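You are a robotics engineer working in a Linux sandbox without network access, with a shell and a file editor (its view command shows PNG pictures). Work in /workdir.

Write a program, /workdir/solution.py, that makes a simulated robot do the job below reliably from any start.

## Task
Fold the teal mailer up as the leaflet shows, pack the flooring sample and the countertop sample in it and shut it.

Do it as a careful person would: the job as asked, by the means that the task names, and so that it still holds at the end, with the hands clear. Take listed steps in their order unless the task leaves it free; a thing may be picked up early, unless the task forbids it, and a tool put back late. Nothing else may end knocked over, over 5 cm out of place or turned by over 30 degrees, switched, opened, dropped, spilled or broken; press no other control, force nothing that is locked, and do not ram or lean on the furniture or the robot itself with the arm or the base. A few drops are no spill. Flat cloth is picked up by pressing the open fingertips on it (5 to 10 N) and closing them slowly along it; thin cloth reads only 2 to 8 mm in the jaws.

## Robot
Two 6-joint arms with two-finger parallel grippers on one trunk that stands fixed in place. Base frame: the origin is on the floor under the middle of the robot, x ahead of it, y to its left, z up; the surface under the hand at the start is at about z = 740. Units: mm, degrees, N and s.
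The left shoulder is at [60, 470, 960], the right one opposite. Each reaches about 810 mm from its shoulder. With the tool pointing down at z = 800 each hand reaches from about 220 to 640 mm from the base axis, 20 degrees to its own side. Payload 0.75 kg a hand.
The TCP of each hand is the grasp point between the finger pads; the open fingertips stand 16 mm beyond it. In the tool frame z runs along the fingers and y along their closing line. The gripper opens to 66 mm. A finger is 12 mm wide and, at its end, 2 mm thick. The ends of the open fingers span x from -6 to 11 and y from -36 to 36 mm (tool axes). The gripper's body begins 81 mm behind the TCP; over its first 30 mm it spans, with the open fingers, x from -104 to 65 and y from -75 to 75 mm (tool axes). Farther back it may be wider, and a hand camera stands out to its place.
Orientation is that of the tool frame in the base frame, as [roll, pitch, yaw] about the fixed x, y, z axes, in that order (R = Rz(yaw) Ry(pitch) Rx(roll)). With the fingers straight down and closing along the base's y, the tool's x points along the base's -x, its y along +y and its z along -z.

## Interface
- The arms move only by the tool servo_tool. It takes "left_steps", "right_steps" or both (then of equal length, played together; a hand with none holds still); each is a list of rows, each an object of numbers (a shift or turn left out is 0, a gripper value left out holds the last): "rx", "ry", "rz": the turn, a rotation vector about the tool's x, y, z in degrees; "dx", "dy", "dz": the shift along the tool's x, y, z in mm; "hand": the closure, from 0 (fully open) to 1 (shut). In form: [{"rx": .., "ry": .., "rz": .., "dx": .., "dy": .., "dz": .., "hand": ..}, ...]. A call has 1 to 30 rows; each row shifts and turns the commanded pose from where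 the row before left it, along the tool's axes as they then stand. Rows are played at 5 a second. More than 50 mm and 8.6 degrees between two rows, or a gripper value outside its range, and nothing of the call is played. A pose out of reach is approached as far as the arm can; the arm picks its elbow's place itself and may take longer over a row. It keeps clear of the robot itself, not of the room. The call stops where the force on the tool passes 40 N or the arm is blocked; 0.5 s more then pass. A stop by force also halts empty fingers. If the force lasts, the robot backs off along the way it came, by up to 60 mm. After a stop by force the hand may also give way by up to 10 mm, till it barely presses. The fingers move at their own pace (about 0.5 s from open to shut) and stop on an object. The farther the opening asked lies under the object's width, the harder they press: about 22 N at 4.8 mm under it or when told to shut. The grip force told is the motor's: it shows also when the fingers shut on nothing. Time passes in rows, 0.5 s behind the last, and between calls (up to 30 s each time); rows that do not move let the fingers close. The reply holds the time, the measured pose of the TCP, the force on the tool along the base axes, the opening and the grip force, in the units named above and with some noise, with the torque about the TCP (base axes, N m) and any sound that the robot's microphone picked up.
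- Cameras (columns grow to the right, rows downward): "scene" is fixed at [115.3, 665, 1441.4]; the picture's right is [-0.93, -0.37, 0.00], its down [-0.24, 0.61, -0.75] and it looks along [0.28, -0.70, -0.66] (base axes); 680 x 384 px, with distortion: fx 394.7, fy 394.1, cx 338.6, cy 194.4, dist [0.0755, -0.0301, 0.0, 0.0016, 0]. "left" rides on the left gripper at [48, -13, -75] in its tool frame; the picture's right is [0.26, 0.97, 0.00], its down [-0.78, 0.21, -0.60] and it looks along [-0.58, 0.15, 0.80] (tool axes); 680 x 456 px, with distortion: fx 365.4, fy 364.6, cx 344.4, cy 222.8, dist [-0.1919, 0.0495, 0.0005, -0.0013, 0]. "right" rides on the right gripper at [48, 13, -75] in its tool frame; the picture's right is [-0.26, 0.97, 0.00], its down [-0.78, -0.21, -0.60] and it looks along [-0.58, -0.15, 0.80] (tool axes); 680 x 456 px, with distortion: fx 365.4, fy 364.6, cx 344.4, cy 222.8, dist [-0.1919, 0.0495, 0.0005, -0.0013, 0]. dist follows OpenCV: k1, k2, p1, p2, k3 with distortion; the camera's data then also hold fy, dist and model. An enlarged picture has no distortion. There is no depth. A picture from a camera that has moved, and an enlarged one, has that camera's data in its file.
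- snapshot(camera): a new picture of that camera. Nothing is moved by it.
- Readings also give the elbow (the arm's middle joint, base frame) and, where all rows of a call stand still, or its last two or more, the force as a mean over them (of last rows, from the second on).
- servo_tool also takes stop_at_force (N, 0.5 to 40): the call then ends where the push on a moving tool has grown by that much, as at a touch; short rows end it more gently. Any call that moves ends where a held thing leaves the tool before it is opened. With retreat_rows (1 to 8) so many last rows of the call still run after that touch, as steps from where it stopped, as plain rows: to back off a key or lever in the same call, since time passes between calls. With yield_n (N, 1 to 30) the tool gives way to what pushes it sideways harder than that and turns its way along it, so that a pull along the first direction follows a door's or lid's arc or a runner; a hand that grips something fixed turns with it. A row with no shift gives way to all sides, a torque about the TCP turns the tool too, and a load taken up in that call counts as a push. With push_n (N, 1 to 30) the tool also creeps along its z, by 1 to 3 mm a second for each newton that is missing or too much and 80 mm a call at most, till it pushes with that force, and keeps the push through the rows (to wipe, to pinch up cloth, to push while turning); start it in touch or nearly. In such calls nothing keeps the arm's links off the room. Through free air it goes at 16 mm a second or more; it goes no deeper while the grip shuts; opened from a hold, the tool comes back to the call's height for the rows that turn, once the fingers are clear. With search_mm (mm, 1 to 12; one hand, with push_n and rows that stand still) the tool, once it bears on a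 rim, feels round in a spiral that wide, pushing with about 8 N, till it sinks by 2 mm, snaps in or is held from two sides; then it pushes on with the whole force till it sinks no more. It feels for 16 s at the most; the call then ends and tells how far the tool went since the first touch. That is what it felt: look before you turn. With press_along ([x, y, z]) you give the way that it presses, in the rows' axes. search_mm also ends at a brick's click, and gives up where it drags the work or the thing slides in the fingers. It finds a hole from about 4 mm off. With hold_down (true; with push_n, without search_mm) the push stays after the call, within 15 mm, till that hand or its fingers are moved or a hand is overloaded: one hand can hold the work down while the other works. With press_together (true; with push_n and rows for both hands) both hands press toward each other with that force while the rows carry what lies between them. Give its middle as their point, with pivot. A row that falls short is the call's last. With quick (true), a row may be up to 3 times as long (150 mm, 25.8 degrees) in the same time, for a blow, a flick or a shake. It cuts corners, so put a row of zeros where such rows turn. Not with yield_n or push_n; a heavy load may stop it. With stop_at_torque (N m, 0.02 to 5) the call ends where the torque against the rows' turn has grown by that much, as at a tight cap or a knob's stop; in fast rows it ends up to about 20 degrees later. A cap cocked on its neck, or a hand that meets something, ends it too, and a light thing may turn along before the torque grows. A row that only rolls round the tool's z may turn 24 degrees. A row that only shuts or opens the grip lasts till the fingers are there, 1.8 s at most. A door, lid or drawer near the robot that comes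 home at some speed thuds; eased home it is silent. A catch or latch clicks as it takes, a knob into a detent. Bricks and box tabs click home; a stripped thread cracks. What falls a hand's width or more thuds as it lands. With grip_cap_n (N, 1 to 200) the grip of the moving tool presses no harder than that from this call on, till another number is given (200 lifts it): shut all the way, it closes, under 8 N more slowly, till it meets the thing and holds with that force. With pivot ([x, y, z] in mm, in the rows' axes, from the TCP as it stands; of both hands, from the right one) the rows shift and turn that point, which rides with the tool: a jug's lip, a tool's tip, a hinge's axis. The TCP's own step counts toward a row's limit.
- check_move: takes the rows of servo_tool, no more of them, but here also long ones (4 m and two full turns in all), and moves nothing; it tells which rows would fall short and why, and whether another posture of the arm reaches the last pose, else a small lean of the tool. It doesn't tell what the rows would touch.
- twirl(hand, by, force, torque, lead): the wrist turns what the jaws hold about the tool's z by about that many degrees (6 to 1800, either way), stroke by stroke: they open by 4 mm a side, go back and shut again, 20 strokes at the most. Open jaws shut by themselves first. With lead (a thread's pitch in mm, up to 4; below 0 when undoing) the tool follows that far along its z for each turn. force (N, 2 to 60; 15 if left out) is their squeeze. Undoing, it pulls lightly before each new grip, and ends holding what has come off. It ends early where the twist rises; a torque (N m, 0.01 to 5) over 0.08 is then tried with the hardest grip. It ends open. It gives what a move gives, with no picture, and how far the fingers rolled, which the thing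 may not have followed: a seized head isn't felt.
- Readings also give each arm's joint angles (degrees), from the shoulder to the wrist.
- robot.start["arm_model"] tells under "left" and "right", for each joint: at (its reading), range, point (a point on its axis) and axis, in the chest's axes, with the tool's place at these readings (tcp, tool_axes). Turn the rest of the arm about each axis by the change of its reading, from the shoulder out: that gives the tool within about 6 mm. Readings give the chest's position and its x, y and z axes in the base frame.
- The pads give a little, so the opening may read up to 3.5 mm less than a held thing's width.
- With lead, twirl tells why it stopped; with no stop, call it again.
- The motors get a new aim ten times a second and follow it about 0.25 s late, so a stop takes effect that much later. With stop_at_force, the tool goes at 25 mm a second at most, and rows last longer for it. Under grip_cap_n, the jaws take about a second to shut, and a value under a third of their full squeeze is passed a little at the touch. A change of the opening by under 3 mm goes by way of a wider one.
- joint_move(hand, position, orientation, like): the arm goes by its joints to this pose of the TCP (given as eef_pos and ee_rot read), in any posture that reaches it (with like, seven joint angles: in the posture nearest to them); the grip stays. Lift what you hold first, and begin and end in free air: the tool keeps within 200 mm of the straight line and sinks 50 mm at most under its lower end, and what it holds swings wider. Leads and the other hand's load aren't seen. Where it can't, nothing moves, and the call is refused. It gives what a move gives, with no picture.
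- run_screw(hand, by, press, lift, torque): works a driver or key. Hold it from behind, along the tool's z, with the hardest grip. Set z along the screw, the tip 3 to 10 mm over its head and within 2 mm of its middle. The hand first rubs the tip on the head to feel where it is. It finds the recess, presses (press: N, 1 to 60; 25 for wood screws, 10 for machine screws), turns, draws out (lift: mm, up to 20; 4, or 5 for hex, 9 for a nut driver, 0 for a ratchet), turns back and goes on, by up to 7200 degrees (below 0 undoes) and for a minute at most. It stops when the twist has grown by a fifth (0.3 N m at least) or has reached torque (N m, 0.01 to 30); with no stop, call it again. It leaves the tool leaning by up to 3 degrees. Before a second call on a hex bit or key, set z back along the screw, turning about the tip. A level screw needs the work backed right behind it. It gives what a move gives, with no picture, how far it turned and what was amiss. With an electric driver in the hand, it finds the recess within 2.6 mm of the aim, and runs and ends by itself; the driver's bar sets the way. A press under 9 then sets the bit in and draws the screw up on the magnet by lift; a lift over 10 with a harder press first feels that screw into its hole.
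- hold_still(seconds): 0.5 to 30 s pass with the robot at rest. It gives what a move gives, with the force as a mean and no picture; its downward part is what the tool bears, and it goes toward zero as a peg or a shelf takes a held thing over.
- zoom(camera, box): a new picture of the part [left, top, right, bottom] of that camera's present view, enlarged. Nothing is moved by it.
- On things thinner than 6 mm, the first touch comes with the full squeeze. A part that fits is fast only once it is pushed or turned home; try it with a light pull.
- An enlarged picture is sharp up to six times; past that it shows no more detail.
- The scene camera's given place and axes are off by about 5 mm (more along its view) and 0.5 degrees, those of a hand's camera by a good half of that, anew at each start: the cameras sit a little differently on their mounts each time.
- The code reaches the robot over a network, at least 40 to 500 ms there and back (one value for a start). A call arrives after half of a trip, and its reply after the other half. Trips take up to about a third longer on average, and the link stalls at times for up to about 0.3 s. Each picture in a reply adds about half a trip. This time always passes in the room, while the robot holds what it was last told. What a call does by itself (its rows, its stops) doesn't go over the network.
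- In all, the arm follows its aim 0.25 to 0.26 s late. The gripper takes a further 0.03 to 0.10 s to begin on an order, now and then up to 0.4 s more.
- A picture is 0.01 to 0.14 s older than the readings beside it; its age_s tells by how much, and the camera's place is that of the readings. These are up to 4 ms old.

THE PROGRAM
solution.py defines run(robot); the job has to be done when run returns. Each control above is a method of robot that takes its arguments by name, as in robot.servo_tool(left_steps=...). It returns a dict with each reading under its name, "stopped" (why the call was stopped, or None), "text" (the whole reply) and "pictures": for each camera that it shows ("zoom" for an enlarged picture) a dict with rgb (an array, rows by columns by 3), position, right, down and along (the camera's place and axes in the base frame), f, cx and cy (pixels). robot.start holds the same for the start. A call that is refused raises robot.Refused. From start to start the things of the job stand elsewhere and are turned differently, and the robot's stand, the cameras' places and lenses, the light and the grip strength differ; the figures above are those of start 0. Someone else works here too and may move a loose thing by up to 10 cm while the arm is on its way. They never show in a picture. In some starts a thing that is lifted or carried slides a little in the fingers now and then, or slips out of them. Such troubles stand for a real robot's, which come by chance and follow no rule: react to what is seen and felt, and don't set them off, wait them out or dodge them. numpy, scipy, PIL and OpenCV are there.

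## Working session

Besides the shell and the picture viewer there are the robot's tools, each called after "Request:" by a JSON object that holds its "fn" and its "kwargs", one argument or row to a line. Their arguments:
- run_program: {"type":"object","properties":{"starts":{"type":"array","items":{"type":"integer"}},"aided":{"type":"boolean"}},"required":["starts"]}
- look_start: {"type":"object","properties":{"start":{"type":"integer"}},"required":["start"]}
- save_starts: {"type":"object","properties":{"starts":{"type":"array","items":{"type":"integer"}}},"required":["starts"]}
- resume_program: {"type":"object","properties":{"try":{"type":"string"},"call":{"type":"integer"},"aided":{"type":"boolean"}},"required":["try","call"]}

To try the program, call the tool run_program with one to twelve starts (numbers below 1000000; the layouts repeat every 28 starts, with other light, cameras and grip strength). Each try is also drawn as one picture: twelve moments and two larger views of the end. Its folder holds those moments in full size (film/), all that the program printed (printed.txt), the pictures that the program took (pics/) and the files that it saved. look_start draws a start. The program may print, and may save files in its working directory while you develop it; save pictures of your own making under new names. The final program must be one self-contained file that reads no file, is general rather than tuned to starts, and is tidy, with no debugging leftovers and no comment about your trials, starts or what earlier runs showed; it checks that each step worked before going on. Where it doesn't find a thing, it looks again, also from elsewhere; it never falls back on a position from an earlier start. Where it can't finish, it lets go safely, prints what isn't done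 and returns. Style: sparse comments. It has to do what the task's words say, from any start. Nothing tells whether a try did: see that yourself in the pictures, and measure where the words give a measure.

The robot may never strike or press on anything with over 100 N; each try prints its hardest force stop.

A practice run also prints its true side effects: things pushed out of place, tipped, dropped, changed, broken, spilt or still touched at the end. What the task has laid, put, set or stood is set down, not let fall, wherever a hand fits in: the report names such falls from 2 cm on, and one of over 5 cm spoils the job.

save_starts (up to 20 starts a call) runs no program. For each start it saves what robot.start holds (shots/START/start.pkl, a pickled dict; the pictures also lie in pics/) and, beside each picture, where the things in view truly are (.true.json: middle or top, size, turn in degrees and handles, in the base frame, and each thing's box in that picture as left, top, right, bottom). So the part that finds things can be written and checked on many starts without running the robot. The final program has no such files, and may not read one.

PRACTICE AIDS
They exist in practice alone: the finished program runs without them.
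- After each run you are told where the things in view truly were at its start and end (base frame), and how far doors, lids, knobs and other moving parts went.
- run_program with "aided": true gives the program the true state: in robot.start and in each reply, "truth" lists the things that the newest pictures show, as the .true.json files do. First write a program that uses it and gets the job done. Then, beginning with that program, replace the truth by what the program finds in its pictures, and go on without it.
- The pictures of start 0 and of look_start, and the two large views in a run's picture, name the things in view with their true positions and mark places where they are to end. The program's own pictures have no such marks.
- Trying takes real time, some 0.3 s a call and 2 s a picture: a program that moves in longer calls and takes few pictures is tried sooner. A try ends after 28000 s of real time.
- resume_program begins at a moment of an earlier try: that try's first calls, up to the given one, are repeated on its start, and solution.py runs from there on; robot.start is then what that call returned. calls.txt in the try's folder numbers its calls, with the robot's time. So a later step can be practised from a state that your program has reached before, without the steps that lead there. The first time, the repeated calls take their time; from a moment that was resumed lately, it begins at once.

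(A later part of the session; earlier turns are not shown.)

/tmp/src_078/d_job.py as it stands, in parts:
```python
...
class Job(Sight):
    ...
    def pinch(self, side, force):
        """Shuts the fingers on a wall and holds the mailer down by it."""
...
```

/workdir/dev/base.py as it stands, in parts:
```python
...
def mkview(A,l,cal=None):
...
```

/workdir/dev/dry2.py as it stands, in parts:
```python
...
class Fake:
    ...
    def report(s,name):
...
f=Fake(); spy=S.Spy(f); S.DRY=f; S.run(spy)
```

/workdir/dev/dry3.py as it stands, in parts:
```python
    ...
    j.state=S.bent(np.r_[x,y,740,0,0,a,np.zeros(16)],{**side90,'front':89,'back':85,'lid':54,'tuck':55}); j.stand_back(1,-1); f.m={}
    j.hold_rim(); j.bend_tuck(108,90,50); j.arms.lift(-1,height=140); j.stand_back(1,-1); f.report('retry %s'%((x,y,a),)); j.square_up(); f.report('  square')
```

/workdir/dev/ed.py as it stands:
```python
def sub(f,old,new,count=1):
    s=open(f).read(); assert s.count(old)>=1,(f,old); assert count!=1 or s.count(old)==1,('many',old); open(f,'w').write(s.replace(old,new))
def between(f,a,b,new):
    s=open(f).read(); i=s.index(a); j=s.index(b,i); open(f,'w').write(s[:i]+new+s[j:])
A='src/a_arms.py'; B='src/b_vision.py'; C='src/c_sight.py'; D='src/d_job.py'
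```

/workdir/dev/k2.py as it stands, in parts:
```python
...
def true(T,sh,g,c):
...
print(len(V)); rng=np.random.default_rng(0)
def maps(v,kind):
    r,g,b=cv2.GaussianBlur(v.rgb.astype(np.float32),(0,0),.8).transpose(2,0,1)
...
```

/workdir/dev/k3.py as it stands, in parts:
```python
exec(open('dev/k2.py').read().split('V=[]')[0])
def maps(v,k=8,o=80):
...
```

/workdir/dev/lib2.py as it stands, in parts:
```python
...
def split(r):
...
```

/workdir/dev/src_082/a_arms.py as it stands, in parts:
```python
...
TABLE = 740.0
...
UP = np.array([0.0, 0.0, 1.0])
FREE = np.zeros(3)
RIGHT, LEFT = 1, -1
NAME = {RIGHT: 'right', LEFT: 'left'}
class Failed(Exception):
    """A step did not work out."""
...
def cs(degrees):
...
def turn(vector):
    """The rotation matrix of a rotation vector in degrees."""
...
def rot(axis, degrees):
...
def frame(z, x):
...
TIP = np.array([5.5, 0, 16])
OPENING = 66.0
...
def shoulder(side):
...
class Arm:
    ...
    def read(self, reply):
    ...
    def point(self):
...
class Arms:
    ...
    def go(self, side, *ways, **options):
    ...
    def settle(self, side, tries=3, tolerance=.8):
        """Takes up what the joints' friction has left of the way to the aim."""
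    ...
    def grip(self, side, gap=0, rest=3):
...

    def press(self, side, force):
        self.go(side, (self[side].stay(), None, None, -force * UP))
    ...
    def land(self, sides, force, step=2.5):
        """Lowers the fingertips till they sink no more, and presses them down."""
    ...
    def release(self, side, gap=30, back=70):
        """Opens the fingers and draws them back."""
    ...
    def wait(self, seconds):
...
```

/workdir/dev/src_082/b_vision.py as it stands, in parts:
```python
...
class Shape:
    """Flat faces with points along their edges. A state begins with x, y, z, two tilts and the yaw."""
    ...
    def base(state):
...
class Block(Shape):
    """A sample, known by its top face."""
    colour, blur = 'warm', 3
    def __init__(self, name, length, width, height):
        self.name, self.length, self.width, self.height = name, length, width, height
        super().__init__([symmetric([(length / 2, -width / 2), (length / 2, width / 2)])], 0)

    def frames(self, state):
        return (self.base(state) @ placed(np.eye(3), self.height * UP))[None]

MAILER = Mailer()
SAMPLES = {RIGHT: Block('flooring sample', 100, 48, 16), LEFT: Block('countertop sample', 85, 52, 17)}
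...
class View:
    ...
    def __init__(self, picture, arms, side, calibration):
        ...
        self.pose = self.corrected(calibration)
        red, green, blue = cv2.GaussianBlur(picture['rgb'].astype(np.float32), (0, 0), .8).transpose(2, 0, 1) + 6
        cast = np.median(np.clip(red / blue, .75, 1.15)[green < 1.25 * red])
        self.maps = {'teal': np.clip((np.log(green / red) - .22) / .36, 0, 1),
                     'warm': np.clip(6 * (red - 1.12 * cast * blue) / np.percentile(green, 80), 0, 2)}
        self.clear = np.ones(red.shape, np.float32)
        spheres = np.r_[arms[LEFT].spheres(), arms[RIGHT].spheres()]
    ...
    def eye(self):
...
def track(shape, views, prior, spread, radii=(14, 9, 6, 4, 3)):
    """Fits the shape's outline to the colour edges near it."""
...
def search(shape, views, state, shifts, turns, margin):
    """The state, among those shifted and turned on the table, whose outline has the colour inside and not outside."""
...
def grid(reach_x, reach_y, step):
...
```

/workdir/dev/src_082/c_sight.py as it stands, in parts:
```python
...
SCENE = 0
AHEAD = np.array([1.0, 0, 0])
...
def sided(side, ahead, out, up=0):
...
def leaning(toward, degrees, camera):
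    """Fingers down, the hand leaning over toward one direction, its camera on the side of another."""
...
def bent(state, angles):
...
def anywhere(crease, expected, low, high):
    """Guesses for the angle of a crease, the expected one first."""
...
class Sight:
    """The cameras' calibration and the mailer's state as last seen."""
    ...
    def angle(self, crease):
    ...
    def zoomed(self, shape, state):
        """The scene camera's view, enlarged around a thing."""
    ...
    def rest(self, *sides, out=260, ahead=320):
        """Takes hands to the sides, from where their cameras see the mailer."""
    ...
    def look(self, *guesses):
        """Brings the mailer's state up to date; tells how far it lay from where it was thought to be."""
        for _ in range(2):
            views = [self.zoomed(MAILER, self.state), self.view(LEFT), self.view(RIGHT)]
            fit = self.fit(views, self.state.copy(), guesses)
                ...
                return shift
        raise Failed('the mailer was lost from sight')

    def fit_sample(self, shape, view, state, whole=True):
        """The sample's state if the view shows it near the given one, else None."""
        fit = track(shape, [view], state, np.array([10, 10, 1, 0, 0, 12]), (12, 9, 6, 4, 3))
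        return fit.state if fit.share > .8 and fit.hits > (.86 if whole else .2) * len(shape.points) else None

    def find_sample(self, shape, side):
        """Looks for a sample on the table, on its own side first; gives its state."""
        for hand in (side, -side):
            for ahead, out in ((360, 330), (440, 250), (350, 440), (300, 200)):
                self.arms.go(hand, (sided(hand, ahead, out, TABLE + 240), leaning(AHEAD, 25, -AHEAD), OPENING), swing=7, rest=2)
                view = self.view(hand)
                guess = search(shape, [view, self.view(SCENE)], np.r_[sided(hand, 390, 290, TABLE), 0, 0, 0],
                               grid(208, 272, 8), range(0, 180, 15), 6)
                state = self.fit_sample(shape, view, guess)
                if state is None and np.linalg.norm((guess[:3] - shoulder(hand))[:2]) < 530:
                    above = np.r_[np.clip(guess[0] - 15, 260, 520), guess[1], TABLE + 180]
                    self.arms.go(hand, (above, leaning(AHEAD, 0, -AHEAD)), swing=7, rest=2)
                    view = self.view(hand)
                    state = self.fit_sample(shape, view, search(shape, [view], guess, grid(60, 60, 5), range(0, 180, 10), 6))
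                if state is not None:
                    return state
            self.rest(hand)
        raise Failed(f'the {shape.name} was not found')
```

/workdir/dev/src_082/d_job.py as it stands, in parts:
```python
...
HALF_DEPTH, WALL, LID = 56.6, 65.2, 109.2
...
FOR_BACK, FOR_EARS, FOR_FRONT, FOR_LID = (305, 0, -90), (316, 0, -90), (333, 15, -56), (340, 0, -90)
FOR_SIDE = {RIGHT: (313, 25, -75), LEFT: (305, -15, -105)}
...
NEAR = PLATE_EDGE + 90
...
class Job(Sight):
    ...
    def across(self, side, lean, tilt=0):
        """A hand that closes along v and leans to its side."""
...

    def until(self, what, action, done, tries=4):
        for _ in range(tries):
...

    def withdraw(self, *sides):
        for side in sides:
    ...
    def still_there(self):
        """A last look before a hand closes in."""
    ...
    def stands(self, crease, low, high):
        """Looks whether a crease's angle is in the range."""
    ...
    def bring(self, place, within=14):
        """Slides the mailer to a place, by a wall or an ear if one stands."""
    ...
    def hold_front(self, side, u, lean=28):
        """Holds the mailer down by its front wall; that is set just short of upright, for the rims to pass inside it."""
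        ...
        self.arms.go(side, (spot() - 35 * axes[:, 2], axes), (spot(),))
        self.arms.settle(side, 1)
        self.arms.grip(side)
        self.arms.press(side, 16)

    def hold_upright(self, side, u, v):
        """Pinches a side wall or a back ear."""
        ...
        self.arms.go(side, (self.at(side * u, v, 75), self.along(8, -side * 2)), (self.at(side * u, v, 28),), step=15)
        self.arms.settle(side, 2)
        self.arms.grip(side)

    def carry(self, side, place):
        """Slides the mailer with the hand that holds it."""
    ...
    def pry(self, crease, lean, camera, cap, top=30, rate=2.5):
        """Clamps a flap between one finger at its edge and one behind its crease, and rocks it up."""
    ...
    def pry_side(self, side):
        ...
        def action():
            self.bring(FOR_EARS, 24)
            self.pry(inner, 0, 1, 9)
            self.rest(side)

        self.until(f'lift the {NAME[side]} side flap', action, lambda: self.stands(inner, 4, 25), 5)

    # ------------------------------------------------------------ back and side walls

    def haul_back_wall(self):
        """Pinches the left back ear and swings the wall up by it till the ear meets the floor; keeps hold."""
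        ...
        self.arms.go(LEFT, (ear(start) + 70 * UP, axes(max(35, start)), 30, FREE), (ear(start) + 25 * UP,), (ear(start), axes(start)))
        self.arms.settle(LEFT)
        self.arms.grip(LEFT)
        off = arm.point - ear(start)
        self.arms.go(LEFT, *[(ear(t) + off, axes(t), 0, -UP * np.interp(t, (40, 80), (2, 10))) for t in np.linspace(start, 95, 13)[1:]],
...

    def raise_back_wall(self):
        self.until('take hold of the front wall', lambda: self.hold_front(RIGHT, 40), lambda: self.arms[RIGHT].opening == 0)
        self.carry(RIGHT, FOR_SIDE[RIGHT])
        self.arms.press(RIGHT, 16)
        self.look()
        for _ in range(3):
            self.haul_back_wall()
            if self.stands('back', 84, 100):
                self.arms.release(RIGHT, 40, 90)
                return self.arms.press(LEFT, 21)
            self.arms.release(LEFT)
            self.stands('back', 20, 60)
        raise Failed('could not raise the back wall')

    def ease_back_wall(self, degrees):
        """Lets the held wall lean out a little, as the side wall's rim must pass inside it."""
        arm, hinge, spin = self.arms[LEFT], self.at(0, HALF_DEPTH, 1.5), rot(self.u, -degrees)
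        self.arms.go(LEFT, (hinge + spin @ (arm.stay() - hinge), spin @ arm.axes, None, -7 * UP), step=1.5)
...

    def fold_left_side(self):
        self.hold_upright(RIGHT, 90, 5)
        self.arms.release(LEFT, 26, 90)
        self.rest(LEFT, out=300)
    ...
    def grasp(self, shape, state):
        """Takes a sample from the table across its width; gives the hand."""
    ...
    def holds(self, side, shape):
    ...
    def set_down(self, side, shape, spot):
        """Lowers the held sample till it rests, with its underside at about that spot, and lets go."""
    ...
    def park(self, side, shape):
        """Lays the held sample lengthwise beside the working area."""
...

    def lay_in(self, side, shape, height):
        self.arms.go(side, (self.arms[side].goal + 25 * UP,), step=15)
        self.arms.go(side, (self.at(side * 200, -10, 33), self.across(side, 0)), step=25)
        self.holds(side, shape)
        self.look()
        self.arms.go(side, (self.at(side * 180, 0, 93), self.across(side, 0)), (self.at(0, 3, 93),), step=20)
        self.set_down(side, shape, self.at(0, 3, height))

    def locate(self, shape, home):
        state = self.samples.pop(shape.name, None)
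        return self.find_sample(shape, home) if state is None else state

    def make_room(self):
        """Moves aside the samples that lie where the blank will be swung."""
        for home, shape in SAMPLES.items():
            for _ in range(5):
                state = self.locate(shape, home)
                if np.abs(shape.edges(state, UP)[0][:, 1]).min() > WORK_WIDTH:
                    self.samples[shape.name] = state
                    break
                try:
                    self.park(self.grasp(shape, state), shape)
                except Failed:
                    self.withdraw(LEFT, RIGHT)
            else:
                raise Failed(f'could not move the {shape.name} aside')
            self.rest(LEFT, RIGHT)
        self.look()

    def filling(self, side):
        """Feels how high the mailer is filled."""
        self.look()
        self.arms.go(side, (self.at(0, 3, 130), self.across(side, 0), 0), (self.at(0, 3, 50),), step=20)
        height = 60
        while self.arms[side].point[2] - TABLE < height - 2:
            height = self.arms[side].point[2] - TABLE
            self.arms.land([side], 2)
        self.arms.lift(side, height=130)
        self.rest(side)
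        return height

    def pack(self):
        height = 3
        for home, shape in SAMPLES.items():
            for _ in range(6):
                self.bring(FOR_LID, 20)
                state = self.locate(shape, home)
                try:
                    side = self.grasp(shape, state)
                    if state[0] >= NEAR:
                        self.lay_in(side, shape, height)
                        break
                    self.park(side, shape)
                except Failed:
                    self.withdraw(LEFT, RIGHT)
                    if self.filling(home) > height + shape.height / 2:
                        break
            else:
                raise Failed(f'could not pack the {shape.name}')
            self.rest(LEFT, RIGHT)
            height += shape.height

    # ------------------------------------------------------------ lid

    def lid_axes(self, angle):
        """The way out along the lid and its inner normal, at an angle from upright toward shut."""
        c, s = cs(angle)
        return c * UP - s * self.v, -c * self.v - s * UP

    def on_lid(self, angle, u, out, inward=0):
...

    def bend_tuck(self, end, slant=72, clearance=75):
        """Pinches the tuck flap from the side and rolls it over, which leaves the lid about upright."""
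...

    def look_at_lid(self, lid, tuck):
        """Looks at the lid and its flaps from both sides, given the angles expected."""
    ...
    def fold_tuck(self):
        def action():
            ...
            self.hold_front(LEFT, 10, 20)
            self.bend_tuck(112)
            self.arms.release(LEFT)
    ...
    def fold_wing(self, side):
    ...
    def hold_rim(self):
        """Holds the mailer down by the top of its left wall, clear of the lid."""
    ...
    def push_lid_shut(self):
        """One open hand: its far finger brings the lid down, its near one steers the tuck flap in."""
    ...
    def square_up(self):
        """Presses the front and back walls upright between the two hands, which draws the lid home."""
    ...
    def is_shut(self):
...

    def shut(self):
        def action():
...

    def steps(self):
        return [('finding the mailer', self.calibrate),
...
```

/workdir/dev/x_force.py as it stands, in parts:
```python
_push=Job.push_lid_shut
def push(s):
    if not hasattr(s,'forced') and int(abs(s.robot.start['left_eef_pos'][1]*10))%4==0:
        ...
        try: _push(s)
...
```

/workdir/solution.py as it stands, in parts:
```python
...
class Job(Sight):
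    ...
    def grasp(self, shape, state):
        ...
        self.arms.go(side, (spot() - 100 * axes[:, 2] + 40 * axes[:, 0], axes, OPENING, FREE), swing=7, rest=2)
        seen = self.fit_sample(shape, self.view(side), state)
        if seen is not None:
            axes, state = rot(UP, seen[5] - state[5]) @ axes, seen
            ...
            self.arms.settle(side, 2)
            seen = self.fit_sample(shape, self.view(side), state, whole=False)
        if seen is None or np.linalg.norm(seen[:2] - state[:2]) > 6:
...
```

```bash
cd /workdir && cat > dev/e12.py <<'E'
exec(open('dev/ed.py').read())
# ---- arms
sub(A,'''    def press(self, side, force):''','''    def pinch(self, side):
        self.grip(side)
        if self[side].gap < .8:
            raise Failed('the fingers missed the card')

    def press(self, side, force):''')
# ---- vision
between(B,"        red, green, blue = cv2.Gauss","        self.clear = np.ones",'''        red, green, blue = cv2.GaussianBlur(picture['rgb'].astype(np.float32), (0, 0), .8).transpose(2, 0, 1)
        self.maps = {'teal': np.clip((np.log((green + 6) / (red + 6)) - .22) / .36, 0, 1),
                     'warm': 8 * np.log((np.maximum(red, green) + 80) / (blue + 80))}
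''')
sub(B,'''    """A sample, known by its top face."""''','''    """A sample, known by the ends of its top face; its label may cover the edge between them."""''')
sub(B,'''(length / 2, width / 2)])], 0)
''','''(length / 2, width / 2)])], 0)
        ends = np.abs(self.points[:, 0]) > 22
        self.face, self.points, self.tangents = self.face[ends], self.points[ends], self.tangents[ends]
''')
# ---- sight
between(C,"        for _ in range(2):\n            views = [self.zoomed(MAILER","        raise Failed('the mailer was lost",'''        for reach in (120, 240):
            views = [self.zoomed(MAILER, self.state) if reach < 200 else self.view(SCENE), self.view(LEFT), self.view(RIGHT)]
            fit = self.fit(views, self.state.copy(), guesses)
            if fit.share < .75:
                moved = search(MAILER, views, fit.state, grid(reach, reach, 8), range(-35, 36, 5), 9)
                fit = max(fit, self.fit(views, moved, guesses), key=lambda f: f.hits)
            if fit.hits * (fit.share - .45) > 6:
                shift, self.state = np.linalg.norm((fit.state - self.state)[[0, 1, 5]] * (1, 1, 2)), fit.state
                return shift
''')
s=open(C).read(); s=s[:s.index("    def fit_sample(")]+'''    def fit_sample(self, shape, view, state, whole=True):
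        """The sample's state if the view shows it near the given one, else None."""
        fit = track(shape, [view], state, np.array([10, 10, 1, 0, 0, 12]), (12, 9, 6, 4, 3))
        return fit.state if fit.share > .8 and fit.hits > (.8 if whole else .15) * len(shape.points) else None

    def peer(self, hand, point, height, gap=OPENING):
        """A view down on a point of the table, between the fingers."""
        reach = (point + sided(hand, -50, -28) - shoulder(hand))[:2]
        x, y = shoulder(hand)[:2] + reach * min(1, 460 / np.linalg.norm(reach))
        self.arms.go(hand, ((max(x, 225), y, TABLE + height), leaning(AHEAD, 25, -AHEAD), gap), swing=7, rest=4)
        return self.view(hand)

    def find_sample(self, shape, side):
        """Looks for a sample on the table, on its own side first; gives its state."""
        for hand in (side, -side):
            middle, shifts = sided(hand, 390, 270, TABLE), grid(200, 248, 8)
            for ahead, out in ((400, 350), (480, 280), (330, 250), (380, 440)):
                views = [self.peer(hand, sided(hand, ahead, out), 240, gap) for gap in (0, OPENING)] + [self.view(SCENE)]
                guess = search(shape, views, np.r_[middle, 0, 0, 0], shifts, range(0, 180, 15), 6)
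                view = self.peer(hand, guess[:3], 185)
                state = self.fit_sample(shape, view, search(shape, [view], guess, grid(40, 40, 4), range(0, 180, 10), 5))
                if state is not None:
                    return state
                shifts = shifts[np.linalg.norm(middle + shifts - guess[:3], axis=1) > 25]
            self.rest(hand)
        raise Failed(f'the {shape.name} was not found')
'''; open(C,'w').write(s)
# ---- job
sub(D,'''        self.arms.settle(side, 1)
        self.arms.grip(side)
''','''        self.arms.settle(side, 1)
        self.arms.pinch(side)
''')
sub(D,'''        self.arms.settle(side, 2)
        self.arms.grip(side)

    def carry''','''        self.arms.settle(side, 2)
        self.arms.pinch(side)

    def carry''')
sub(D,'''        self.arms.settle(LEFT)
        self.arms.grip(LEFT)
''','''        self.arms.settle(LEFT)
        self.arms.pinch(LEFT)
''')
sub(D,'''            self.pry(inner, 0, 1, 9)
            self.rest(side)

        self.until(f'lift the {NAME[side]} side flap', action, lambda: self.stands(inner, 4, 25), 5)''','''            self.pry(inner, 0, 1, 9)
            self.rest(side)

        self.state = bent(self.state, {inner: -4})
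        self.until(f'lift the {NAME[side]} side flap', action, lambda: self.angle(inner) > 6, 5)
        self.look()''')
between(D,"    def raise_back_wall(self):","    def ease_back_wall",'''    def raise_back_wall(self):
        def action():
            self.look(anywhere('back', self.angle('back'), 0, 70))
            self.hold_front(RIGHT, 40)
            self.carry(RIGHT, FOR_SIDE[RIGHT])
            self.arms.press(RIGHT, 16)
            self.look()
            self.haul_back_wall()
            self.arms.release(RIGHT, 40, 90)
            self.arms.press(LEFT, 21)
            if not self.stands('back', 84, 100):
                self.state = bent(self.state, {'back': .55 * self.angle('back')})
                raise Failed('the back wall is not upright')

        self.until('raise the back wall', action, lambda: self.arms[LEFT].opening == 0)

''')
sub(D,'''    def fold_left_side(self):
        self.hold_upright(RIGHT, 90, 5)
''','''    def fold_left_side(self):
        self.hold_upright(RIGHT, 90, 5)
''')
between(D,"    def lay_in(self","    def locate(",'''    def lay_in(self, side, shape, height):
        self.arms.go(side, (self.arms[side].goal + 25 * UP,), step=15)
        self.arms.go(side, (self.at(side * 200, -10, 33), self.across(side, 0)), step=25)
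        self.holds(side, shape)
        self.look()
        self.arms.go(side, (self.at(side * 180, 0, 95), self.across(side, 0)), (self.at(0, 3, 95),), step=20)
        self.set_down(side, shape, self.at(0, 3, height))

    def find_leaning(self, side, shape, height):
        """The state of a sample that has slipped and leans on a side wall, inside or outside, else None."""
        self.arms.go(side, (self.at(side * 150, 0, 190), self.across(side, 30).dot(turn((0, 0, 180))), OPENING), swing=7, rest=2)
        view, fits = self.view(side), []
        for rise, wall, ground in ((side, 85, height), (-side, 95, 0)):
            for tilt in range(1, 76, 8):
                c, s = cs(tilt)
                beyond = shape.length / 2 - min(shape.length, (68 - ground) / s)
                state = np.r_[self.at(side * wall + rise * c * beyond, 0, ground + s * shape.length / 2), 0, -rise * tilt, self.state[5]]
                state = search(shape, [view], state, np.outer(range(-24, 25, 4), self.v), range(-18, 19, 6), 5)
                fits.append(track(shape, [view], state, np.array([4, 4, 2, 0, 3, 6]), (6, 4, 3)))
        fit = max(fits, key=lambda f: f.hits)
        return fit.state if fit.hits > .6 * len(shape.points) and abs(fit.state[4]) > 14 else None

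    def lay_flat(self, side, shape, state, height):
        """Takes a leaning sample by its middle, stands its lower end in the mailer and lowers it about that."""
        def at(tilt, up=0):
            c, s = cs(tilt)
            return self.at(np.sign(state[4]) * (shape.length / 2 * (1 - c) + 8 * s), 3, height + shape.length / 2 * s + 8 * c + up)

        middle, tilt = state[:3] + Shape.base(state)[:3, 2] * 8, abs(state[4])
        axes = rot(UP, state[5] - self.state[5]) @ self.across(side, 0)
        self.arms.go(side, (np.r_[middle[:2], TABLE + 150], axes), (np.r_[middle[:2], TABLE + 112],), swing=7)
        self.arms.settle(side, 2)
        self.arms.go(side, (middle - 3 * UP,), step=8)
        self.arms.grip(side)
        self.holds(side, shape)
        lift = 80 - height if abs((middle - self.at(0, 0, 0)) @ self.u) > 90 else 8
        self.arms.go(side, (np.r_[middle[:2], at(tilt, lift)[2]],), (at(tilt, lift), self.across(side, 0)), step=15)
        self.arms.go(side, *[(at(t, -2),) for t in np.linspace(tilt, 0, 9)], step=8)
        self.set_down(side, shape, self.at(0, 3, height))

''')
between(D,"    def filling(self","    # ------------------------------------------------------------ lid",'''    def filling(self, side):
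        """Feels how high the mailer is filled."""
        self.arms.go(side, (self.at(0, 3, 130), self.across(side, 0), 0), (self.at(0, 3, 50),), step=20, swing=7)
        height = 60
        while self.arms[side].point[2] - TABLE < height - 2:
            height = self.arms[side].point[2] - TABLE
            self.arms.land([side], 2)
        self.arms.lift(side, height=130)
        self.rest(side)
        return height

    def pack_sample(self, shape, side, height):
        slipped = False
        for _ in range(7):
            try:
                if slipped:
                    self.look()
                    state = self.find_leaning(side, shape, height)
                    if state is not None:
                        return self.lay_flat(side, shape, state, height)
                    if self.filling(side) > height + shape.height / 2:
                        return
                self.bring(FOR_LID, 20)
                state = self.locate(shape, side)
                side = self.grasp(shape, state)
                slipped = state[0] >= NEAR
                if slipped:
                    return self.lay_in(side, shape, height)
                self.park(side, shape)
            except Failed:
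                self.withdraw(LEFT, RIGHT)
        raise Failed(f'could not pack the {shape.name}')

    def pack(self):
        height = 3
        for side, shape in SAMPLES.items():
            self.pack_sample(shape, side, height)
            self.rest(LEFT, RIGHT)
            height += shape.height

''')
sub(D,"slipped = False\n        for _ in range(7)","carried = False\n        for _ in range(7)")
sub(D,"                if slipped:\n                    self.look()","                if carried:\n                    self.look()")
sub(D,"""                slipped = state[0] >= NEAR
                if slipped:
""","""                carried = state[0] >= NEAR
                if carried:
""")
between(D,"    def bend_tuck(self","    def look_at_lid(",'''    def swing_lid(self, lid, tuck, dwell, slant=72, clearance=75):
        """Pinches the tuck flap from the side and brings the lid and the flap to these angles; lets both spring back."""
        self.arms[RIGHT].tip = TIP
        c, s = cs(slant)

        def at(angle, bend, back=0):
            along = self.lid_axes(angle + bend)[0]
            axes = frame(-c * along - s * self.u, along)
            return self.on_lid(angle, 52, LID) + 36 * along - back * axes[:, 2], axes

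        start = self.angle('back') + self.angle('lid') - 90, self.angle('tuck')
        self.arms.go(RIGHT, (*at(*start, clearance), OPENING, FREE), swing=7, rest=1)
        self.still_there()
        self.arms.go(RIGHT, at(*start))
        self.arms.pinch(RIGHT)
        self.arms.go(RIGHT, *[at(*angles) for angles in np.linspace(start, (lid, tuck), 9)], step=6, swing=4)
        self.arms.wait(dwell)
        sprung = -8, max(.6 * tuck, min(tuck, start[1]))
        self.arms.go(RIGHT, *[at(*angles) for angles in np.linspace((lid, tuck), sprung, 4)], (*at(*sprung), 30), at(*sprung),
                     at(*sprung, 75), step=15)
        self.state = bent(self.state, dict(zip(('lid', 'tuck'), sprung)))

''')
sub(D,"self.bend_tuck(112)","self.swing_lid(-5, 112, 6)")
between(D,"    def shut(self):","    def steps(",'''    def reopen(self):
        """Pulls the lid back up when its tuck flap has missed, and creases the flaps anew."""
        def action():
            self.hold_rim()
            self.state = bent(self.state, {'tuck': 42})
            self.swing_lid(-27, 42, 2, 90, 50)
            self.arms.lift(LEFT, height=140)

        def done():
            self.look_at_lid(-8, 42)
            return self.angle('lid') < 6

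        self.until('open the lid again', action, done)
        self.fold_tuck()
        for side in NAME:
            if self.angle(('wing', side)) < 85:
                self.fold_wing(side)

    def shut(self):
        def action():
            if 6 < self.angle('lid') < 72:
                self.reopen()
            if self.angle('lid') <= 6:
                self.bring(FOR_LID, 20)
            self.hold_rim()
            self.push_lid_shut()
            self.arms.lift(RIGHT, LEFT, height=140)
            if self.is_shut():
                self.square_up()

        self.until('shut the lid', action, self.is_shut)

''')
E
python3 dev/e12.py && grep -n "def pry_side" -A14 src/d_job.py
```

```text
340:    def pry_side(self, side):
341-        inner = 'inner', side
342-
343-        def action():
344-            self.bring(FOR_EARS, 24)
345-            self.pry(inner, 0, 1, 9)
346-            self.rest(side)
347-
348-        self.state = bent(self.state, {inner: -4})
349-        self.until(f'lift the {NAME[side]} side flap', action, lambda: self.angle(inner) > 6, 5)
350-        self.look()
351-
352-    # ------------------------------------------------------------ back and side walls
353-
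354-    def haul_back_wall(self):
```

```bash
cd /workdir && cat > dev/e13.py <<'E'
exec(open('dev/ed.py').read())
between(D,"    def until(self","    def withdraw(",'''    def until(self, what, action, done=None, tries=4):
        """Repeats an action till it is seen to be done or, if it checks itself, till it runs through."""
        for _ in range(tries):
            try:
                action()
                if not done:
                    return
            except Failed:
                self.withdraw(LEFT, RIGHT)
                self.look()
            if done and done():
                return
        raise Failed(f'could not {what}')

''')
between(D,"    def pry_side(self","    # ------------------------------------------------------------ back and side",'''    def pry_side(self, side):
        def action():
            self.bring(FOR_EARS, 24)
            self.pry(('inner', side), 0, 1, 9)
            self.rest(side)
            self.look()

        self.until(f'lift the {NAME[side]} side flap', action, tries=5)

''')
sub(D,"            self.look(anywhere('back', self.angle('back'), 0, 70))\n","")
sub(D,"                self.state = bent(self.state, {'back': .55 * self.angle('back')})\n","                self.withdraw(LEFT, RIGHT)\n                self.stands('back', 20, 60)\n")
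sub(D,"action, lambda: self.arms[LEFT].opening == 0)","action)")
sub(D,"        self.hold_upright(RIGHT, 90, 5)\n","        self.until('take hold of the right wall', lambda: self.hold_upright(RIGHT, 90, 5))\n")
between(D,"        self.arms.go(side, (self.at(side * 150, 0, 190)","            for tilt in range(1, 76",'''        fits = []
        for rise, wall, ground in ((side, 85, height), (-side, 95, 0)):
            view = self.peer(side, self.at(side * wall - rise * 30, 0, 0), 185)
''')
between(D,"    def pack_sample(self","    def pack(self)",'''    def pack_sample(self, shape, side, height):
        carried = False

        def action():
            nonlocal side, carried
            if carried:
                state = self.find_leaning(side, shape, height)
                if state is not None:
                    return self.lay_flat(side, shape, state, height)
                if self.filling(side) > height + shape.height / 2:
                    return
            self.bring(FOR_LID, 20)
            state = self.locate(shape, side)
            if state[0] < NEAR:
                self.park(self.grasp(shape, state), shape)
                state = self.locate(shape, side)
            side, carried = self.grasp(shape, state), True
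            self.lay_in(side, shape, height)

        self.until(f'pack the {shape.name}', action, tries=7)

''')
between(D,"    def swing_lid(self","    def look_at_lid(",'''    def swing_lid(self, end, sprung, slant=72, clearance=75):
        """Pinches the tuck flap from the side, brings the lid and the flap to two angles and lets them spring back."""
        self.arms[RIGHT].tip = TIP
        c, s = cs(slant)

        def at(angle, bend, back=0):
            along = self.lid_axes(angle + bend)[0]
            axes = frame(-c * along - s * self.u, along)
            return self.on_lid(angle, 52, LID) + 36 * along - back * axes[:, 2], axes

        start = lambda: (self.angle('back') + self.angle('lid') - 90, self.angle('tuck'))
        self.arms.go(RIGHT, (*at(*start(), clearance), OPENING, FREE), swing=7, rest=1)
        self.still_there()
        self.arms.go(RIGHT, at(*start()))
        self.arms.pinch(RIGHT)
        self.arms.go(RIGHT, *[at(*angles) for angles in np.linspace(start(), end, 9)], step=6, swing=4)
        self.arms.wait(6)
        self.arms.go(RIGHT, *[at(*angles) for angles in np.linspace(end, sprung, 4)], (*at(*sprung), 30), at(*sprung),
                     at(*sprung, 75), step=15)
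        self.state = bent(self.state, {'lid': -8, 'tuck': sprung[1]})

''')
sub(D,"self.swing_lid(-5, 112, 6)","self.swing_lid((-5, 112), (-5, 67))")
sub(D,"self.swing_lid(-27, 42, 2, 90, 50)","self.swing_lid((-27, 42), (-12, 42), 90, 50)")
E
python3 dev/e13.py && python3 dev/mk.py && sed -i 's/j.hold_rim(); j.bend_tuck(108,90,50); j.arms.lift(-1,height=140); j.stand_back(1,-1); f.report/j.reopen(); f.report/' dev/dry3.py && cat >> dev/dry3.py <<'E'
for side in (1,-1):
  for u,tilt in ((70,-60),(115,50)):
    j.state=S.bent(np.r_[340,0,740,0,0,-90,np.zeros(16)],{**side90,'front':89,'back':85,'lid':-32}); j.rest(1,-1); f.m={}
    sh=S.SAMPLES[side]; j.holds=lambda *a:None; j.peer(side,j.at(side*55,0,0),185); j.peer(side,j.at(side*125,0,0),185); j.lay_flat(side,sh,np.r_[j.at(side*u,0,45),0,tilt*side,-90],3); f.report('flat %d %d'%(side,u))
  j.rest(1,-1)
  for x in (190,400,590):
    for y in (22,270,518): j.peer(side,S.sided(side,x,y),185); j.peer(side,S.sided(side,400,350),240)
  f.report('peer')
E
python3 dev/dry2.py | cut -c1-200; python3 dev/dry3.py | cut -c1-250
```

```text
finding the mailer ..25 75s 
making room ..33 24s 
right back ear ..89 89s hands=28@fold:1111 rlim2=11@pry:1078
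left back ear ..135 72s hands=28@fold:1111 llim2=11@pry:1078
front wall ..188 106s hands=33@fold:1109
right front ear ..205 55s rplate=11@sweep_front_ear:1158 lplate=13@hold_front:1022
left front ear ..216 38s rplate=13@hold_front:1022 lplate=11@sweep_front_ear:1158
prying the right side flap ..241 36s 
prying the left side flap ..266 36s 
back wall ..282 39s rplate=13@hold_front:1022 lplate=8@action:1209 llim2=10@haul_back_wall:1193
leaning the lid back ..287 23s rreach=17@lean_lid_back:1232 lplate=10@lean_lid_back:1231
right side wall ..319 90s lplate=17@ease_back_wall:1220 hands=14@roll_side:1281
left side wall ..361 116s hands=15@roll_side:1281
packing the samples ..404 77s 
tuck flap ..419 50s 
right wing ..430 40s 
left wing ..441 40s 
shutting the lid ..479 87s 
real 17 t 1091
retry (340, 0, -90) ..54 169s 
  square ..59 19s 
retry (317, 2, -95) ..121 193s lplate=15@hold_front:1022
  square ..126 19s 
retry (317, -10, -85) ..188 193s lplate=10@hold_front:1022
  square ..193 19s 
retry (355, 15, -78) ..255 194s 
  square ..260 19s 
retry (345, -15, -100) ..322 193s 
  square ..327 19s 
flat 1 70 ..346 37s 
flat 1 115 ..365 39s 
peer ..384 60s rreach=23@peer:817 rfar=-5@peer:817
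flat -1 70 ..403 34s 
flat -1 115 ..422 39s 
peer ..441 60s lreach=23@peer:817 lfar=-5@peer:817
```

```bash
cd /workdir && python3 - <<'E'
exec(open('dev/ed.py').read())
sub(C,"(max(x, 225), y, TABLE + height)","(np.clip(x, 225, 485), y, TABLE + height)")
E
cat > dev/x_drop.py <<'E'
_lay=Job.lay_in
def lay(s,side,shape,height):
    m=int(abs(s.robot.start['left_eef_pos'][0]*10))%5
    if not hasattr(s,'dropped') and m<4 and (height>10)==(m%2==1):
        s.dropped=1; u=(72,68,110,118)[m]; print('forced drop',shape.name,u)
        s.arms.go(side,(s.arms[side].goal+25*UP,),step=15); s.arms.go(side,(s.at(side*200,-10,33),s.across(side,0)),step=25); s.look()
        s.arms.go(side,(s.at(side*180,0,95),s.across(side,0)),(s.at(side*u,3,92),),step=20,rest=2); s.arms.grip(side,OPENING); raise Failed('forced drop')
    _lay(s,side,shape,height)
Job.lay_in=lay
_fl=Job.find_leaning
def fl(s,side,shape,h):
    r=_fl(s,side,shape,h); t=s.robot.T.get(shape.name); print('leaning',None if r is None else r.round(),t and (t['centre'],t['tilt'],t['yaw'])); return r
Job.find_leaning=fl
E
cat > dev/k4.py <<'E'
exec(open('dev/k2.py').read().split('def maps')[0]); rng=np.random.default_rng(0); S=Sight.__new__(Sight); bad=[]; n=0; cross=0
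for d,k,v,sh,st,f in V:
    if f<.95: continue
    n+=1
    if S.fit_sample(sh,v,search(sh,[v],st+np.r_[rng.normal(0,8,2),0,0,0,0]*[1,1,1,1,1,0] if 0 else np.r_[st[:2]+rng.normal(0,8,2),TABLE,0,0,0],grid(20,20,4),range(0,180,10),5)) is None: bad.append((d,k))
    o=[s for s in SAMPLES.values() if s is not sh][0]; cross+=S.fit_sample(o,v,st) is not None
print(n,bad,cross); lo=[]
for d,l,T,g,c in SV:
    if l[2]!='scene' and l[8][-2][0]=='grasp':
        v=mkview(A,l); sh=min(SAMPLES.values(),key=lambda s:np.linalg.norm(np.subtract(T[s.name]['centre'][:2],v.eye[:2])) if s.name in T else 1e9)
        fit=track(sh,[v],true(T,sh,g,c),np.array([10,10,1,0,0,12]),(12,9,6,4,3)); lo.append((v.eye[2]<870,round(fit.hits/len(sh.points),2),round(float(fit.share),2),d,l[1]))
for k in(0,1): print(sorted([x[1:] for x in lo if x[0]==k])[:4],sorted([x[2:] for x in lo if x[0]==k])[:4])
E
python3 dev/k4.py
```

```text
195
105 [] 2
[(np.float64(0.72), 1.0, 'start42', 724), (np.float64(0.86), 1.0, 'start25', 623), (np.float64(0.89), 1.0, 'start44', 675), (np.float64(0.97), 0.97, 'start34', 71)] [(0.97, 'start34', 71), (1.0, '_start0', 64), (1.0, '_start0', 646), (1.0, '_start0', 667)]
[(np.float64(0.0), 0.0, 'start36', 614), (np.float64(0.39), 1.0, 'start44', 626), (np.float64(0.5), 1.0, '_start0', 671), (np.float64(0.5), 1.0, '_start1', 591)] [(0.0, 'start36', 614), (1.0, '_start0', 68), (1.0, '_start0', 650), (1.0, '_start0', 671)]
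```

```bash
cd /workdir && python3 - <<'E'
exec(open('dev/ed.py').read())
between(C,"    def fit_sample(","    def peer(",'''    def fit_sample(self, shape, view, state, part):
        """The sample's state if the view shows that part of its outline near the given one, else None."""
        fit = track(shape, [view], state, np.array([10, 10, 1, 0, 0, 12]), (12, 9, 6, 4, 3))
        return fit.state if fit.share > .8 and fit.hits > part * len(shape.points) else None

''')
sub(C,"range(0, 180, 10), 5))","range(0, 180, 10), 5), .8)")
sub(D,"seen = self.fit_sample(shape, self.view(side), state)\n","seen = self.fit_sample(shape, self.view(side), state, .5)\n")
sub(D,"state, whole=False)","state, .15)")
E
python3 dev/mk.py && python3 dev/dry2.py | tail -3 | cut -c1-100 && cat dev/x_force.py dev/x_drop.py >> solution.py && python3 -c "import solution" && cp -r src dev/src_083
```

```text
finding the mailer ..25 75s 
CRASH TypeError('<lambda>() takes 4 positional arguments but 5 were given') [('make_room', 1447), ('
real 1 t 83
Traceback (most recent call last):
  File "/workdir/dev/dry2.py", line 65, in <module>
    f=Fake(); spy=S.Spy(f); S.DRY=f; S.run(spy)
                                     ~~~~~^^^^^
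  File "/workdir/solution.py", line 1745, in run
    LOG.append(('step',spy.n,k,name,spy.moved,dump(j))); step()
                                                         ~~~~^^
  File "/workdir/solution.py", line 1447, in make_room
    state = self.locate(shape, home)
  File "/workdir/solution.py", line 1441, in locate
    return self.find_sample(shape, home) if state is None else state
           ~~~~~~~~~~~~~~~~^^^^^^^^^^^^^
  File "/workdir/solution.py", line 828, in find_sample
    state = self.fit_sample(shape, view, search(shape, [view], guess, grid(40, 40, 4), range(0, 180, 10), 5), .8)
TypeError: <lambda>() takes 4 positional arguments but 5 were given
```

Request:
{"fn": "run_program", "kwargs": {
  "starts": [31,33,37,49,51,52,54,55,67,68,74,75],
  "aided": true
}}

```text
start 31: the program ran to its end; ended at 1458 s after 818 calls; force stops 0; side effects: none; picture: runs/083_start31/film.png
truly, at the start (base frame, mm): teal mailer middle [310.0, -31.0, 741.0], turned -95.0 degrees; flooring sample middle [430.0, -350.0, 748.0], turned 126.0 degrees; teal mailer inside top [314.0, -31.0, 743.0], turned -95.0 degrees; countertop sample middle [243.0, 302.0, 748.0], turned 23.0 degrees; teal mailer left wall top middle [324.0, 131.0, 741.0], turned to 0.0 degrees (shut 90.0, open 0.0); teal mailer left outer wall middle [320.0, 95.0, 741.0], turned to -0.0 degrees (shut 90.0, open 0.0); teal mailer left inner wall middle [327.0, 166.0, 741.0], turned to 0.0 degrees (shut 90.0, open 0.0); teal mailer left back ear middle [407.0, 77.0, 741.0], turned to 0.0 degrees (shut 90.0, open 0.0); teal mailer left front ear middle [232.0, 92.0, 741.0], turned to -0.0 degrees (shut 90.0, open 0.0); teal mailer back wall middle [399.0, -38.0, 741.0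], turned to -0.0 degrees (shut 90.0, open 0.0); teal mailer right front ear middle [213.0, -138.0, 741.0], turned to -0.0 degrees (shut 90.0, open 0.0); teal mailer right outer wall middle [299.0, -156.0, 741.0], turned to -0.0 degrees (shut 90.0, open 0.0); teal mailer left lid wing middle [495.0, 60.0, 741.0], turned to 0.0 degrees (shut 90.0, open 0.0); teal mailer front wall middle [221.0, -23.0, 741.0], turned to 0.0 degrees (shut 90.0, open 0.0); teal mailer right wall top middle [296.0, -192.0, 741.0], turned to 0.0 degrees (shut 90.0, open 0.0); teal mailer right inner wall middle [293.0, -227.0, 741.0], turned to 0.0 degrees (shut 90.0, open 0.0)
truly, at the end (base frame, mm): teal mailer middle [353.0, -9.0, 741.0], turned -97.0 degrees; model steps middle [295.0, 435.0, 748.0], turned -90.0 degrees; model roof middle [425.0, 475.0, 763.0], turned -88.0 degrees; model bed middle [210.0, 415.0, 753.0], turned -90.0 degrees; teal mailer right wall top middle [343.0, -99.0, 807.0], turned to 89.7 degrees (shut 90.0, open 0.0); teal mailer left wall top middle [364.0, 80.0, 806.0], turned to 90.5 degrees (shut 90.0, open 0.0); model porch middle [285.0, 525.0, 758.0], turned -90.0 degrees; teal mailer right outer wall middle [342.0, -102.0, 774.0], turned to 89.6 degrees (shut 90.0, open 0.0); model sofa middle [205.0, 490.0, 752.0], turned -90.0 degrees; teal mailer right inner wall middle [343.0, -95.0, 775.0], turned to 89.7 degrees (shut 90.0, open 0.0); teal mailer left outer wall middle [365.0, 84.0, 774.0], turned to 89.6 degrees (shut 90.0, open 0.0); teal mailer right lid wing middle [347.0, -88.0, 781.0], turned to 97.1 degrees (shut 90.0, open 0.0); teal mailer left inner wall middle [364.0, 77.0, 774.0], turned to 88.9 degrees (shut 90.0, open 0.0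); teal mailer left lid wing middle [366.0, 70.0, 781.0], turned to 95.5 degrees (shut 90.0, open 0.0); model tree middle [370.0, 600.0, 769.0], turned -90.0 degrees; model tree middle [450.0, 600.0, 769.0], turned -90.0 degrees
truly, parts that move: teal mailer left wall top turns from 90 (shut) to 0 (open) degrees: 0 at the start, -0.4 to 94.4 on the way, 90.5 at the end; teal mailer left outer wall turns from 90 (shut) to 0 (open) degrees: -0 at the start, -0.2 to 91 on the way, 89.6 at the end; teal mailer left inner wall turns from 90 (shut) to 0 (open) degrees: 0 at the start, 0 to 109.3 on the way, 88.9 at the end; teal mailer left back ear turns from 90 (shut) to 0 (open) degrees: 0 at the start, 0 to 172 on the way, 89.5 at the end; teal mailer left front ear turns from 90 (shut) to 0 (open) degrees: -0 at the start, -26.8 to 172 on the way, 89.5 at the end; teal mailer back wall turns from 90 (shut) to 0 (open) degrees: -0 at the start, -0.2 to 92.4 on the way, 89.3 at the end; teal mailer right front ear turns from 90 (shut) to 0 (open) degrees: -0 at the start, -51.6 to 172 on the way, 89.5 at the end; teal mailer right outer wall turns from 90 (shut) to 0 (open) degrees: -0 at the start, -0.1 to 90.8 on the way, 89.6 at the end
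forced drop countertop sample 118
leaning None ([336.0, 137.0, 748.0], 0, 91.0)
real 2194 t 1457

start 33: the program ran to its end; ended at 1972 s after 930 calls; force stops 0; side effects: none; picture: runs/083_start33/film.png
truly, at the start (base frame, mm): teal mailer middle [279.0, 18.0, 741.0], turned -74.0 degrees; flooring sample middle [258.0, -291.0, 748.0], turned -12.0 degrees; countertop sample middle [266.0, 419.0, 748.0], turned 51.0 degrees; teal mailer right outer wall middle [313.0, -103.0, 741.0], turned to -0.0 degrees (shut 90.0, open 0.0); teal mailer right back ear middle [395.0, -69.0, 741.0], turned to 0.0 degrees (shut 90.0, open 0.0); teal mailer right wall top middle [323.0, -138.0, 741.0], turned to 0.0 degrees (shut 90.0, open 0.0); teal mailer right inner wall middle [332.0, -172.0, 741.0], turned to 0.0 degrees (shut 90.0, open 0.0); teal mailer back wall middle [365.0, 42.0, 741.0], turned to -0.0 degrees (shut 90.0, open 0.0); teal mailer right lid wing middle [478.0, -37.0, 741.0], turned to 0.0 degrees (shut 90.0, open 0.0); teal mailer front wall middle [194.0, -6.0, 741.0], turned to 0.0 degrees (shut 90.0, open 0.0); teal mailer lid middle [449.0, 65.0, 741.0], turned to -0.0 degrees (shut 90.0, open 0.0); teal mailer left lid wing middle [421.0, 168.0, 741.0], turned to 0.0 degrees (shut 90.0, open 0.0); teal mailer left back ear middle [333.0, 152.0, 741.0], turned to 0.0 degrees (shut 90.0, open 0.0); teal mailer left outer wall middle [246.0, 139.0, 741.0], turned to -0.0 degrees (shut 90.0, open 0.0); teal mailer tuck flap middle [530.0, 88.0, 741.0], turned to -0.0 degrees (shut 90.0, open 0.0); teal mailer left wall top middle [236.0, 174.0, 741.0], turned to 0.0 degrees (shut 90.0, open 0.0)
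truly, at the end (base frame, mm): teal mailer middle [351.0, 9.0, 741.0], turned -98.0 degrees; teal mailer left wall top middle [363.0, 98.0, 806.0], turned to 91.8 degrees (shut 90.0, open 0.0); model steps middle [295.0, 535.0, 748.0], turned -90.0 degrees; teal mailer right wall top middle [338.0, -81.0, 806.0], turned to 91.8 degrees (shut 90.0, open 0.0); teal mailer left outer wall middle [364.0, 101.0, 774.0], turned to 89.6 degrees (shut 90.0, open 0.0); teal mailer left inner wall middle [363.0, 94.0, 774.0], turned to 87.6 degrees (shut 90.0, open 0.0); teal mailer left lid wing middle [365.0, 88.0, 781.0], turned to 94.1 degrees (shut 90.0, open 0.0); model bed middle [210.0, 515.0, 753.0], turned -90.0 degrees; teal mailer right outer wall middle [337.0, -84.0, 774.0], turned to 89.6 degrees (shut 90.0, open 0.0); model roof middle [425.0, 575.0, 763.0], turned -88.0 degrees; teal mailer right inner wall middle [338.0, -77.0, 774.0], turned to 87.6 degrees (shut 90.0, open 0.0); teal mailer right lid wing middle [342.0, -71.0, 781.0], turned to 94.1 degrees (shut 90.0, open 0.0); model porch middle [285.0, 625.0, 758.0], turned -90.0 degrees; model sofa middle [205.0, 590.0, 752.0], turned -90.0 degrees; teal mailer lid middle [353.0, 8.0, 805.0], turned to 92.6 degrees (shut 90.0, open 0.0); teal mailer tuck flap middle [298.0, 16.0, 774.0], turned to 87.0 degrees (shut 90.0, open 0.0)
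truly, parts that move: teal mailer right outer wall turns from 90 (shut) to 0 (open) degrees: -0 at the start, -0.1 to 90.8 on the way, 89.6 at the end; teal mailer right back ear turns from 90 (shut) to 0 (open) degrees: 0 at the start, 0 to 172 on the way, 89.5 at the end; teal mailer right wall top turns from 90 (shut) to 0 (open) degrees: 0 at the start, -0.2 to 98.1 on the way, 91.8 at the end; teal mailer right inner wall turns from 90 (shut) to 0 (open) degrees: 0 at the start, 0 to 107.8 on the way, 87.6 at the end; teal mailer back wall turns from 90 (shut) to 0 (open) degrees: -0 at the start, -0.2 to 91.6 on the way, 89.3 at the end; teal mailer right lid wing turns from 90 (shut) to 0 (open) degrees: 0 at the start, 0 to 166.2 on the way, 94.1 at the end; teal mailer front wall turns from 90 (shut) to 0 (open) degrees: 0 at the start, 0 to 153.7 on the way, 91.2 at the end; teal mailer lid turns from 90 (shut) to 0 (open) degrees: -0 at the start, -61 to 97.9 on the way, 92.6 at the end
forced drop countertop sample 118
leaning None ([360.0, 149.0, 748.0], 0, 90.0)
forced shut failure
real 2779 t 1970

start 37: the program ran to its end; ended at 2349 s after 1283 calls; force stops 0; side effects: none; picture: runs/083_start37/film.png
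truly, at the start (base frame, mm): teal mailer middle [338.0, 37.0, 741.0], turned -122.0 degrees; flooring sample middle [397.0, -308.0, 748.0], turned 5.0 degrees; teal mailer inside top [341.0, 35.0, 743.0], turned -122.0 degrees; countertop sample middle [482.0, 334.0, 748.0], turned 132.0 degrees; teal mailer left inner wall middle [442.0, 205.0, 741.0], turned to 0.0 degrees (shut 90.0, open 0.0); teal mailer left wall top middle [423.0, 175.0, 741.0], turned to 0.0 degrees (shut 90.0, open 0.0); teal mailer left outer wall middle [404.0, 144.0, 741.0], turned to -0.0 degrees (shut 90.0, open 0.0); teal mailer left front ear middle [324.0, 181.0, 741.0], turned to -0.0 degrees (shut 90.0, open 0.0); teal mailer left back ear middle [473.0, 89.0, 741.0], turned to 0.0 degrees (shut 90.0, open 0.0); teal mailer front wall middle [262.0, 84.0, 741.0], turned to 0.0 degrees (shut 90.0, open 0.0); teal mailer right wall top middle [253.0, -100.0, 741.0], turned to 0.0 degrees (shut 90.0, open 0.0); teal mailer right outer wall middle [271.0, -70.0, 741.0], turned to -0.0 degrees (shut 90.0, open 0.0); teal mailer right inner wall middle [234.0, -130.0, 741.0], turned to 0.0 degrees (shut 90.0, open 0.0); teal mailer right back ear middle [352.0, -107.0, 741.0], turned to 0.0 degrees (shut 90.0, open 0.0); teal mailer right front ear middle [203.0, -14.0, 741.0], turned to -0.0 degrees (shut 90.0, open 0.0); teal mailer back wall middle [414.0, -10.0, 741.0], turned to -0.0 degrees (shut 90.0, open 0.0)
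truly, at the end (base frame, mm): teal mailer middle [355.0, -6.0, 741.0], turned -96.0 degrees; teal mailer right wall top middle [346.0, -96.0, 807.0], turned to 86.6 degrees (shut 90.0, open 0.0); teal mailer left wall top middle [365.0, 84.0, 807.0], turned to 86.1 degrees (shut 90.0, open 0.0); teal mailer right outer wall middle [346.0, -99.0, 774.0], turned to 89.6 degrees (shut 90.0, open 0.0); teal mailer right inner wall middle [347.0, -92.0, 775.0], turned to 92.8 degrees (shut 90.0, open 0.0); teal mailer right lid wing middle [350.0, -86.0, 781.0], turned to 95.0 degrees (shut 90.0, open 0.0); teal mailer left outer wall middle [365.0, 87.0, 774.0], turned to 89.6 degrees (shut 90.0, open 0.0); teal mailer left inner wall middle [364.0, 80.0, 775.0], turned to 93.3 degrees (shut 90.0, open 0.0); teal mailer left lid wing middle [366.0, 73.0, 781.0], turned to 95.0 degrees (shut 90.0, open 0.0); model steps middle [345.0, 585.0, 748.0], turned -90.0 degrees; model bed middle [260.0, 565.0, 753.0], turned -90.0 degrees; teal mailer lid middle [358.0, -6.0, 805.0], turned to 92.0 degrees (shut 90.0, open 0.0); model roof middle [475.0, 625.0, 763.0], turned -88.0 degrees; teal mailer back wall middle [412.0, -12.0, 774.0], turned to 89.2 degrees (shut 90.0, open 0.0); model sofa middle [255.0, 640.0, 752.0], turned -90.0 degrees; teal mailer tuck flap middle [303.0, -1.0, 775.0], turned to 87.6 degrees (shut 90.0, open 0.0)
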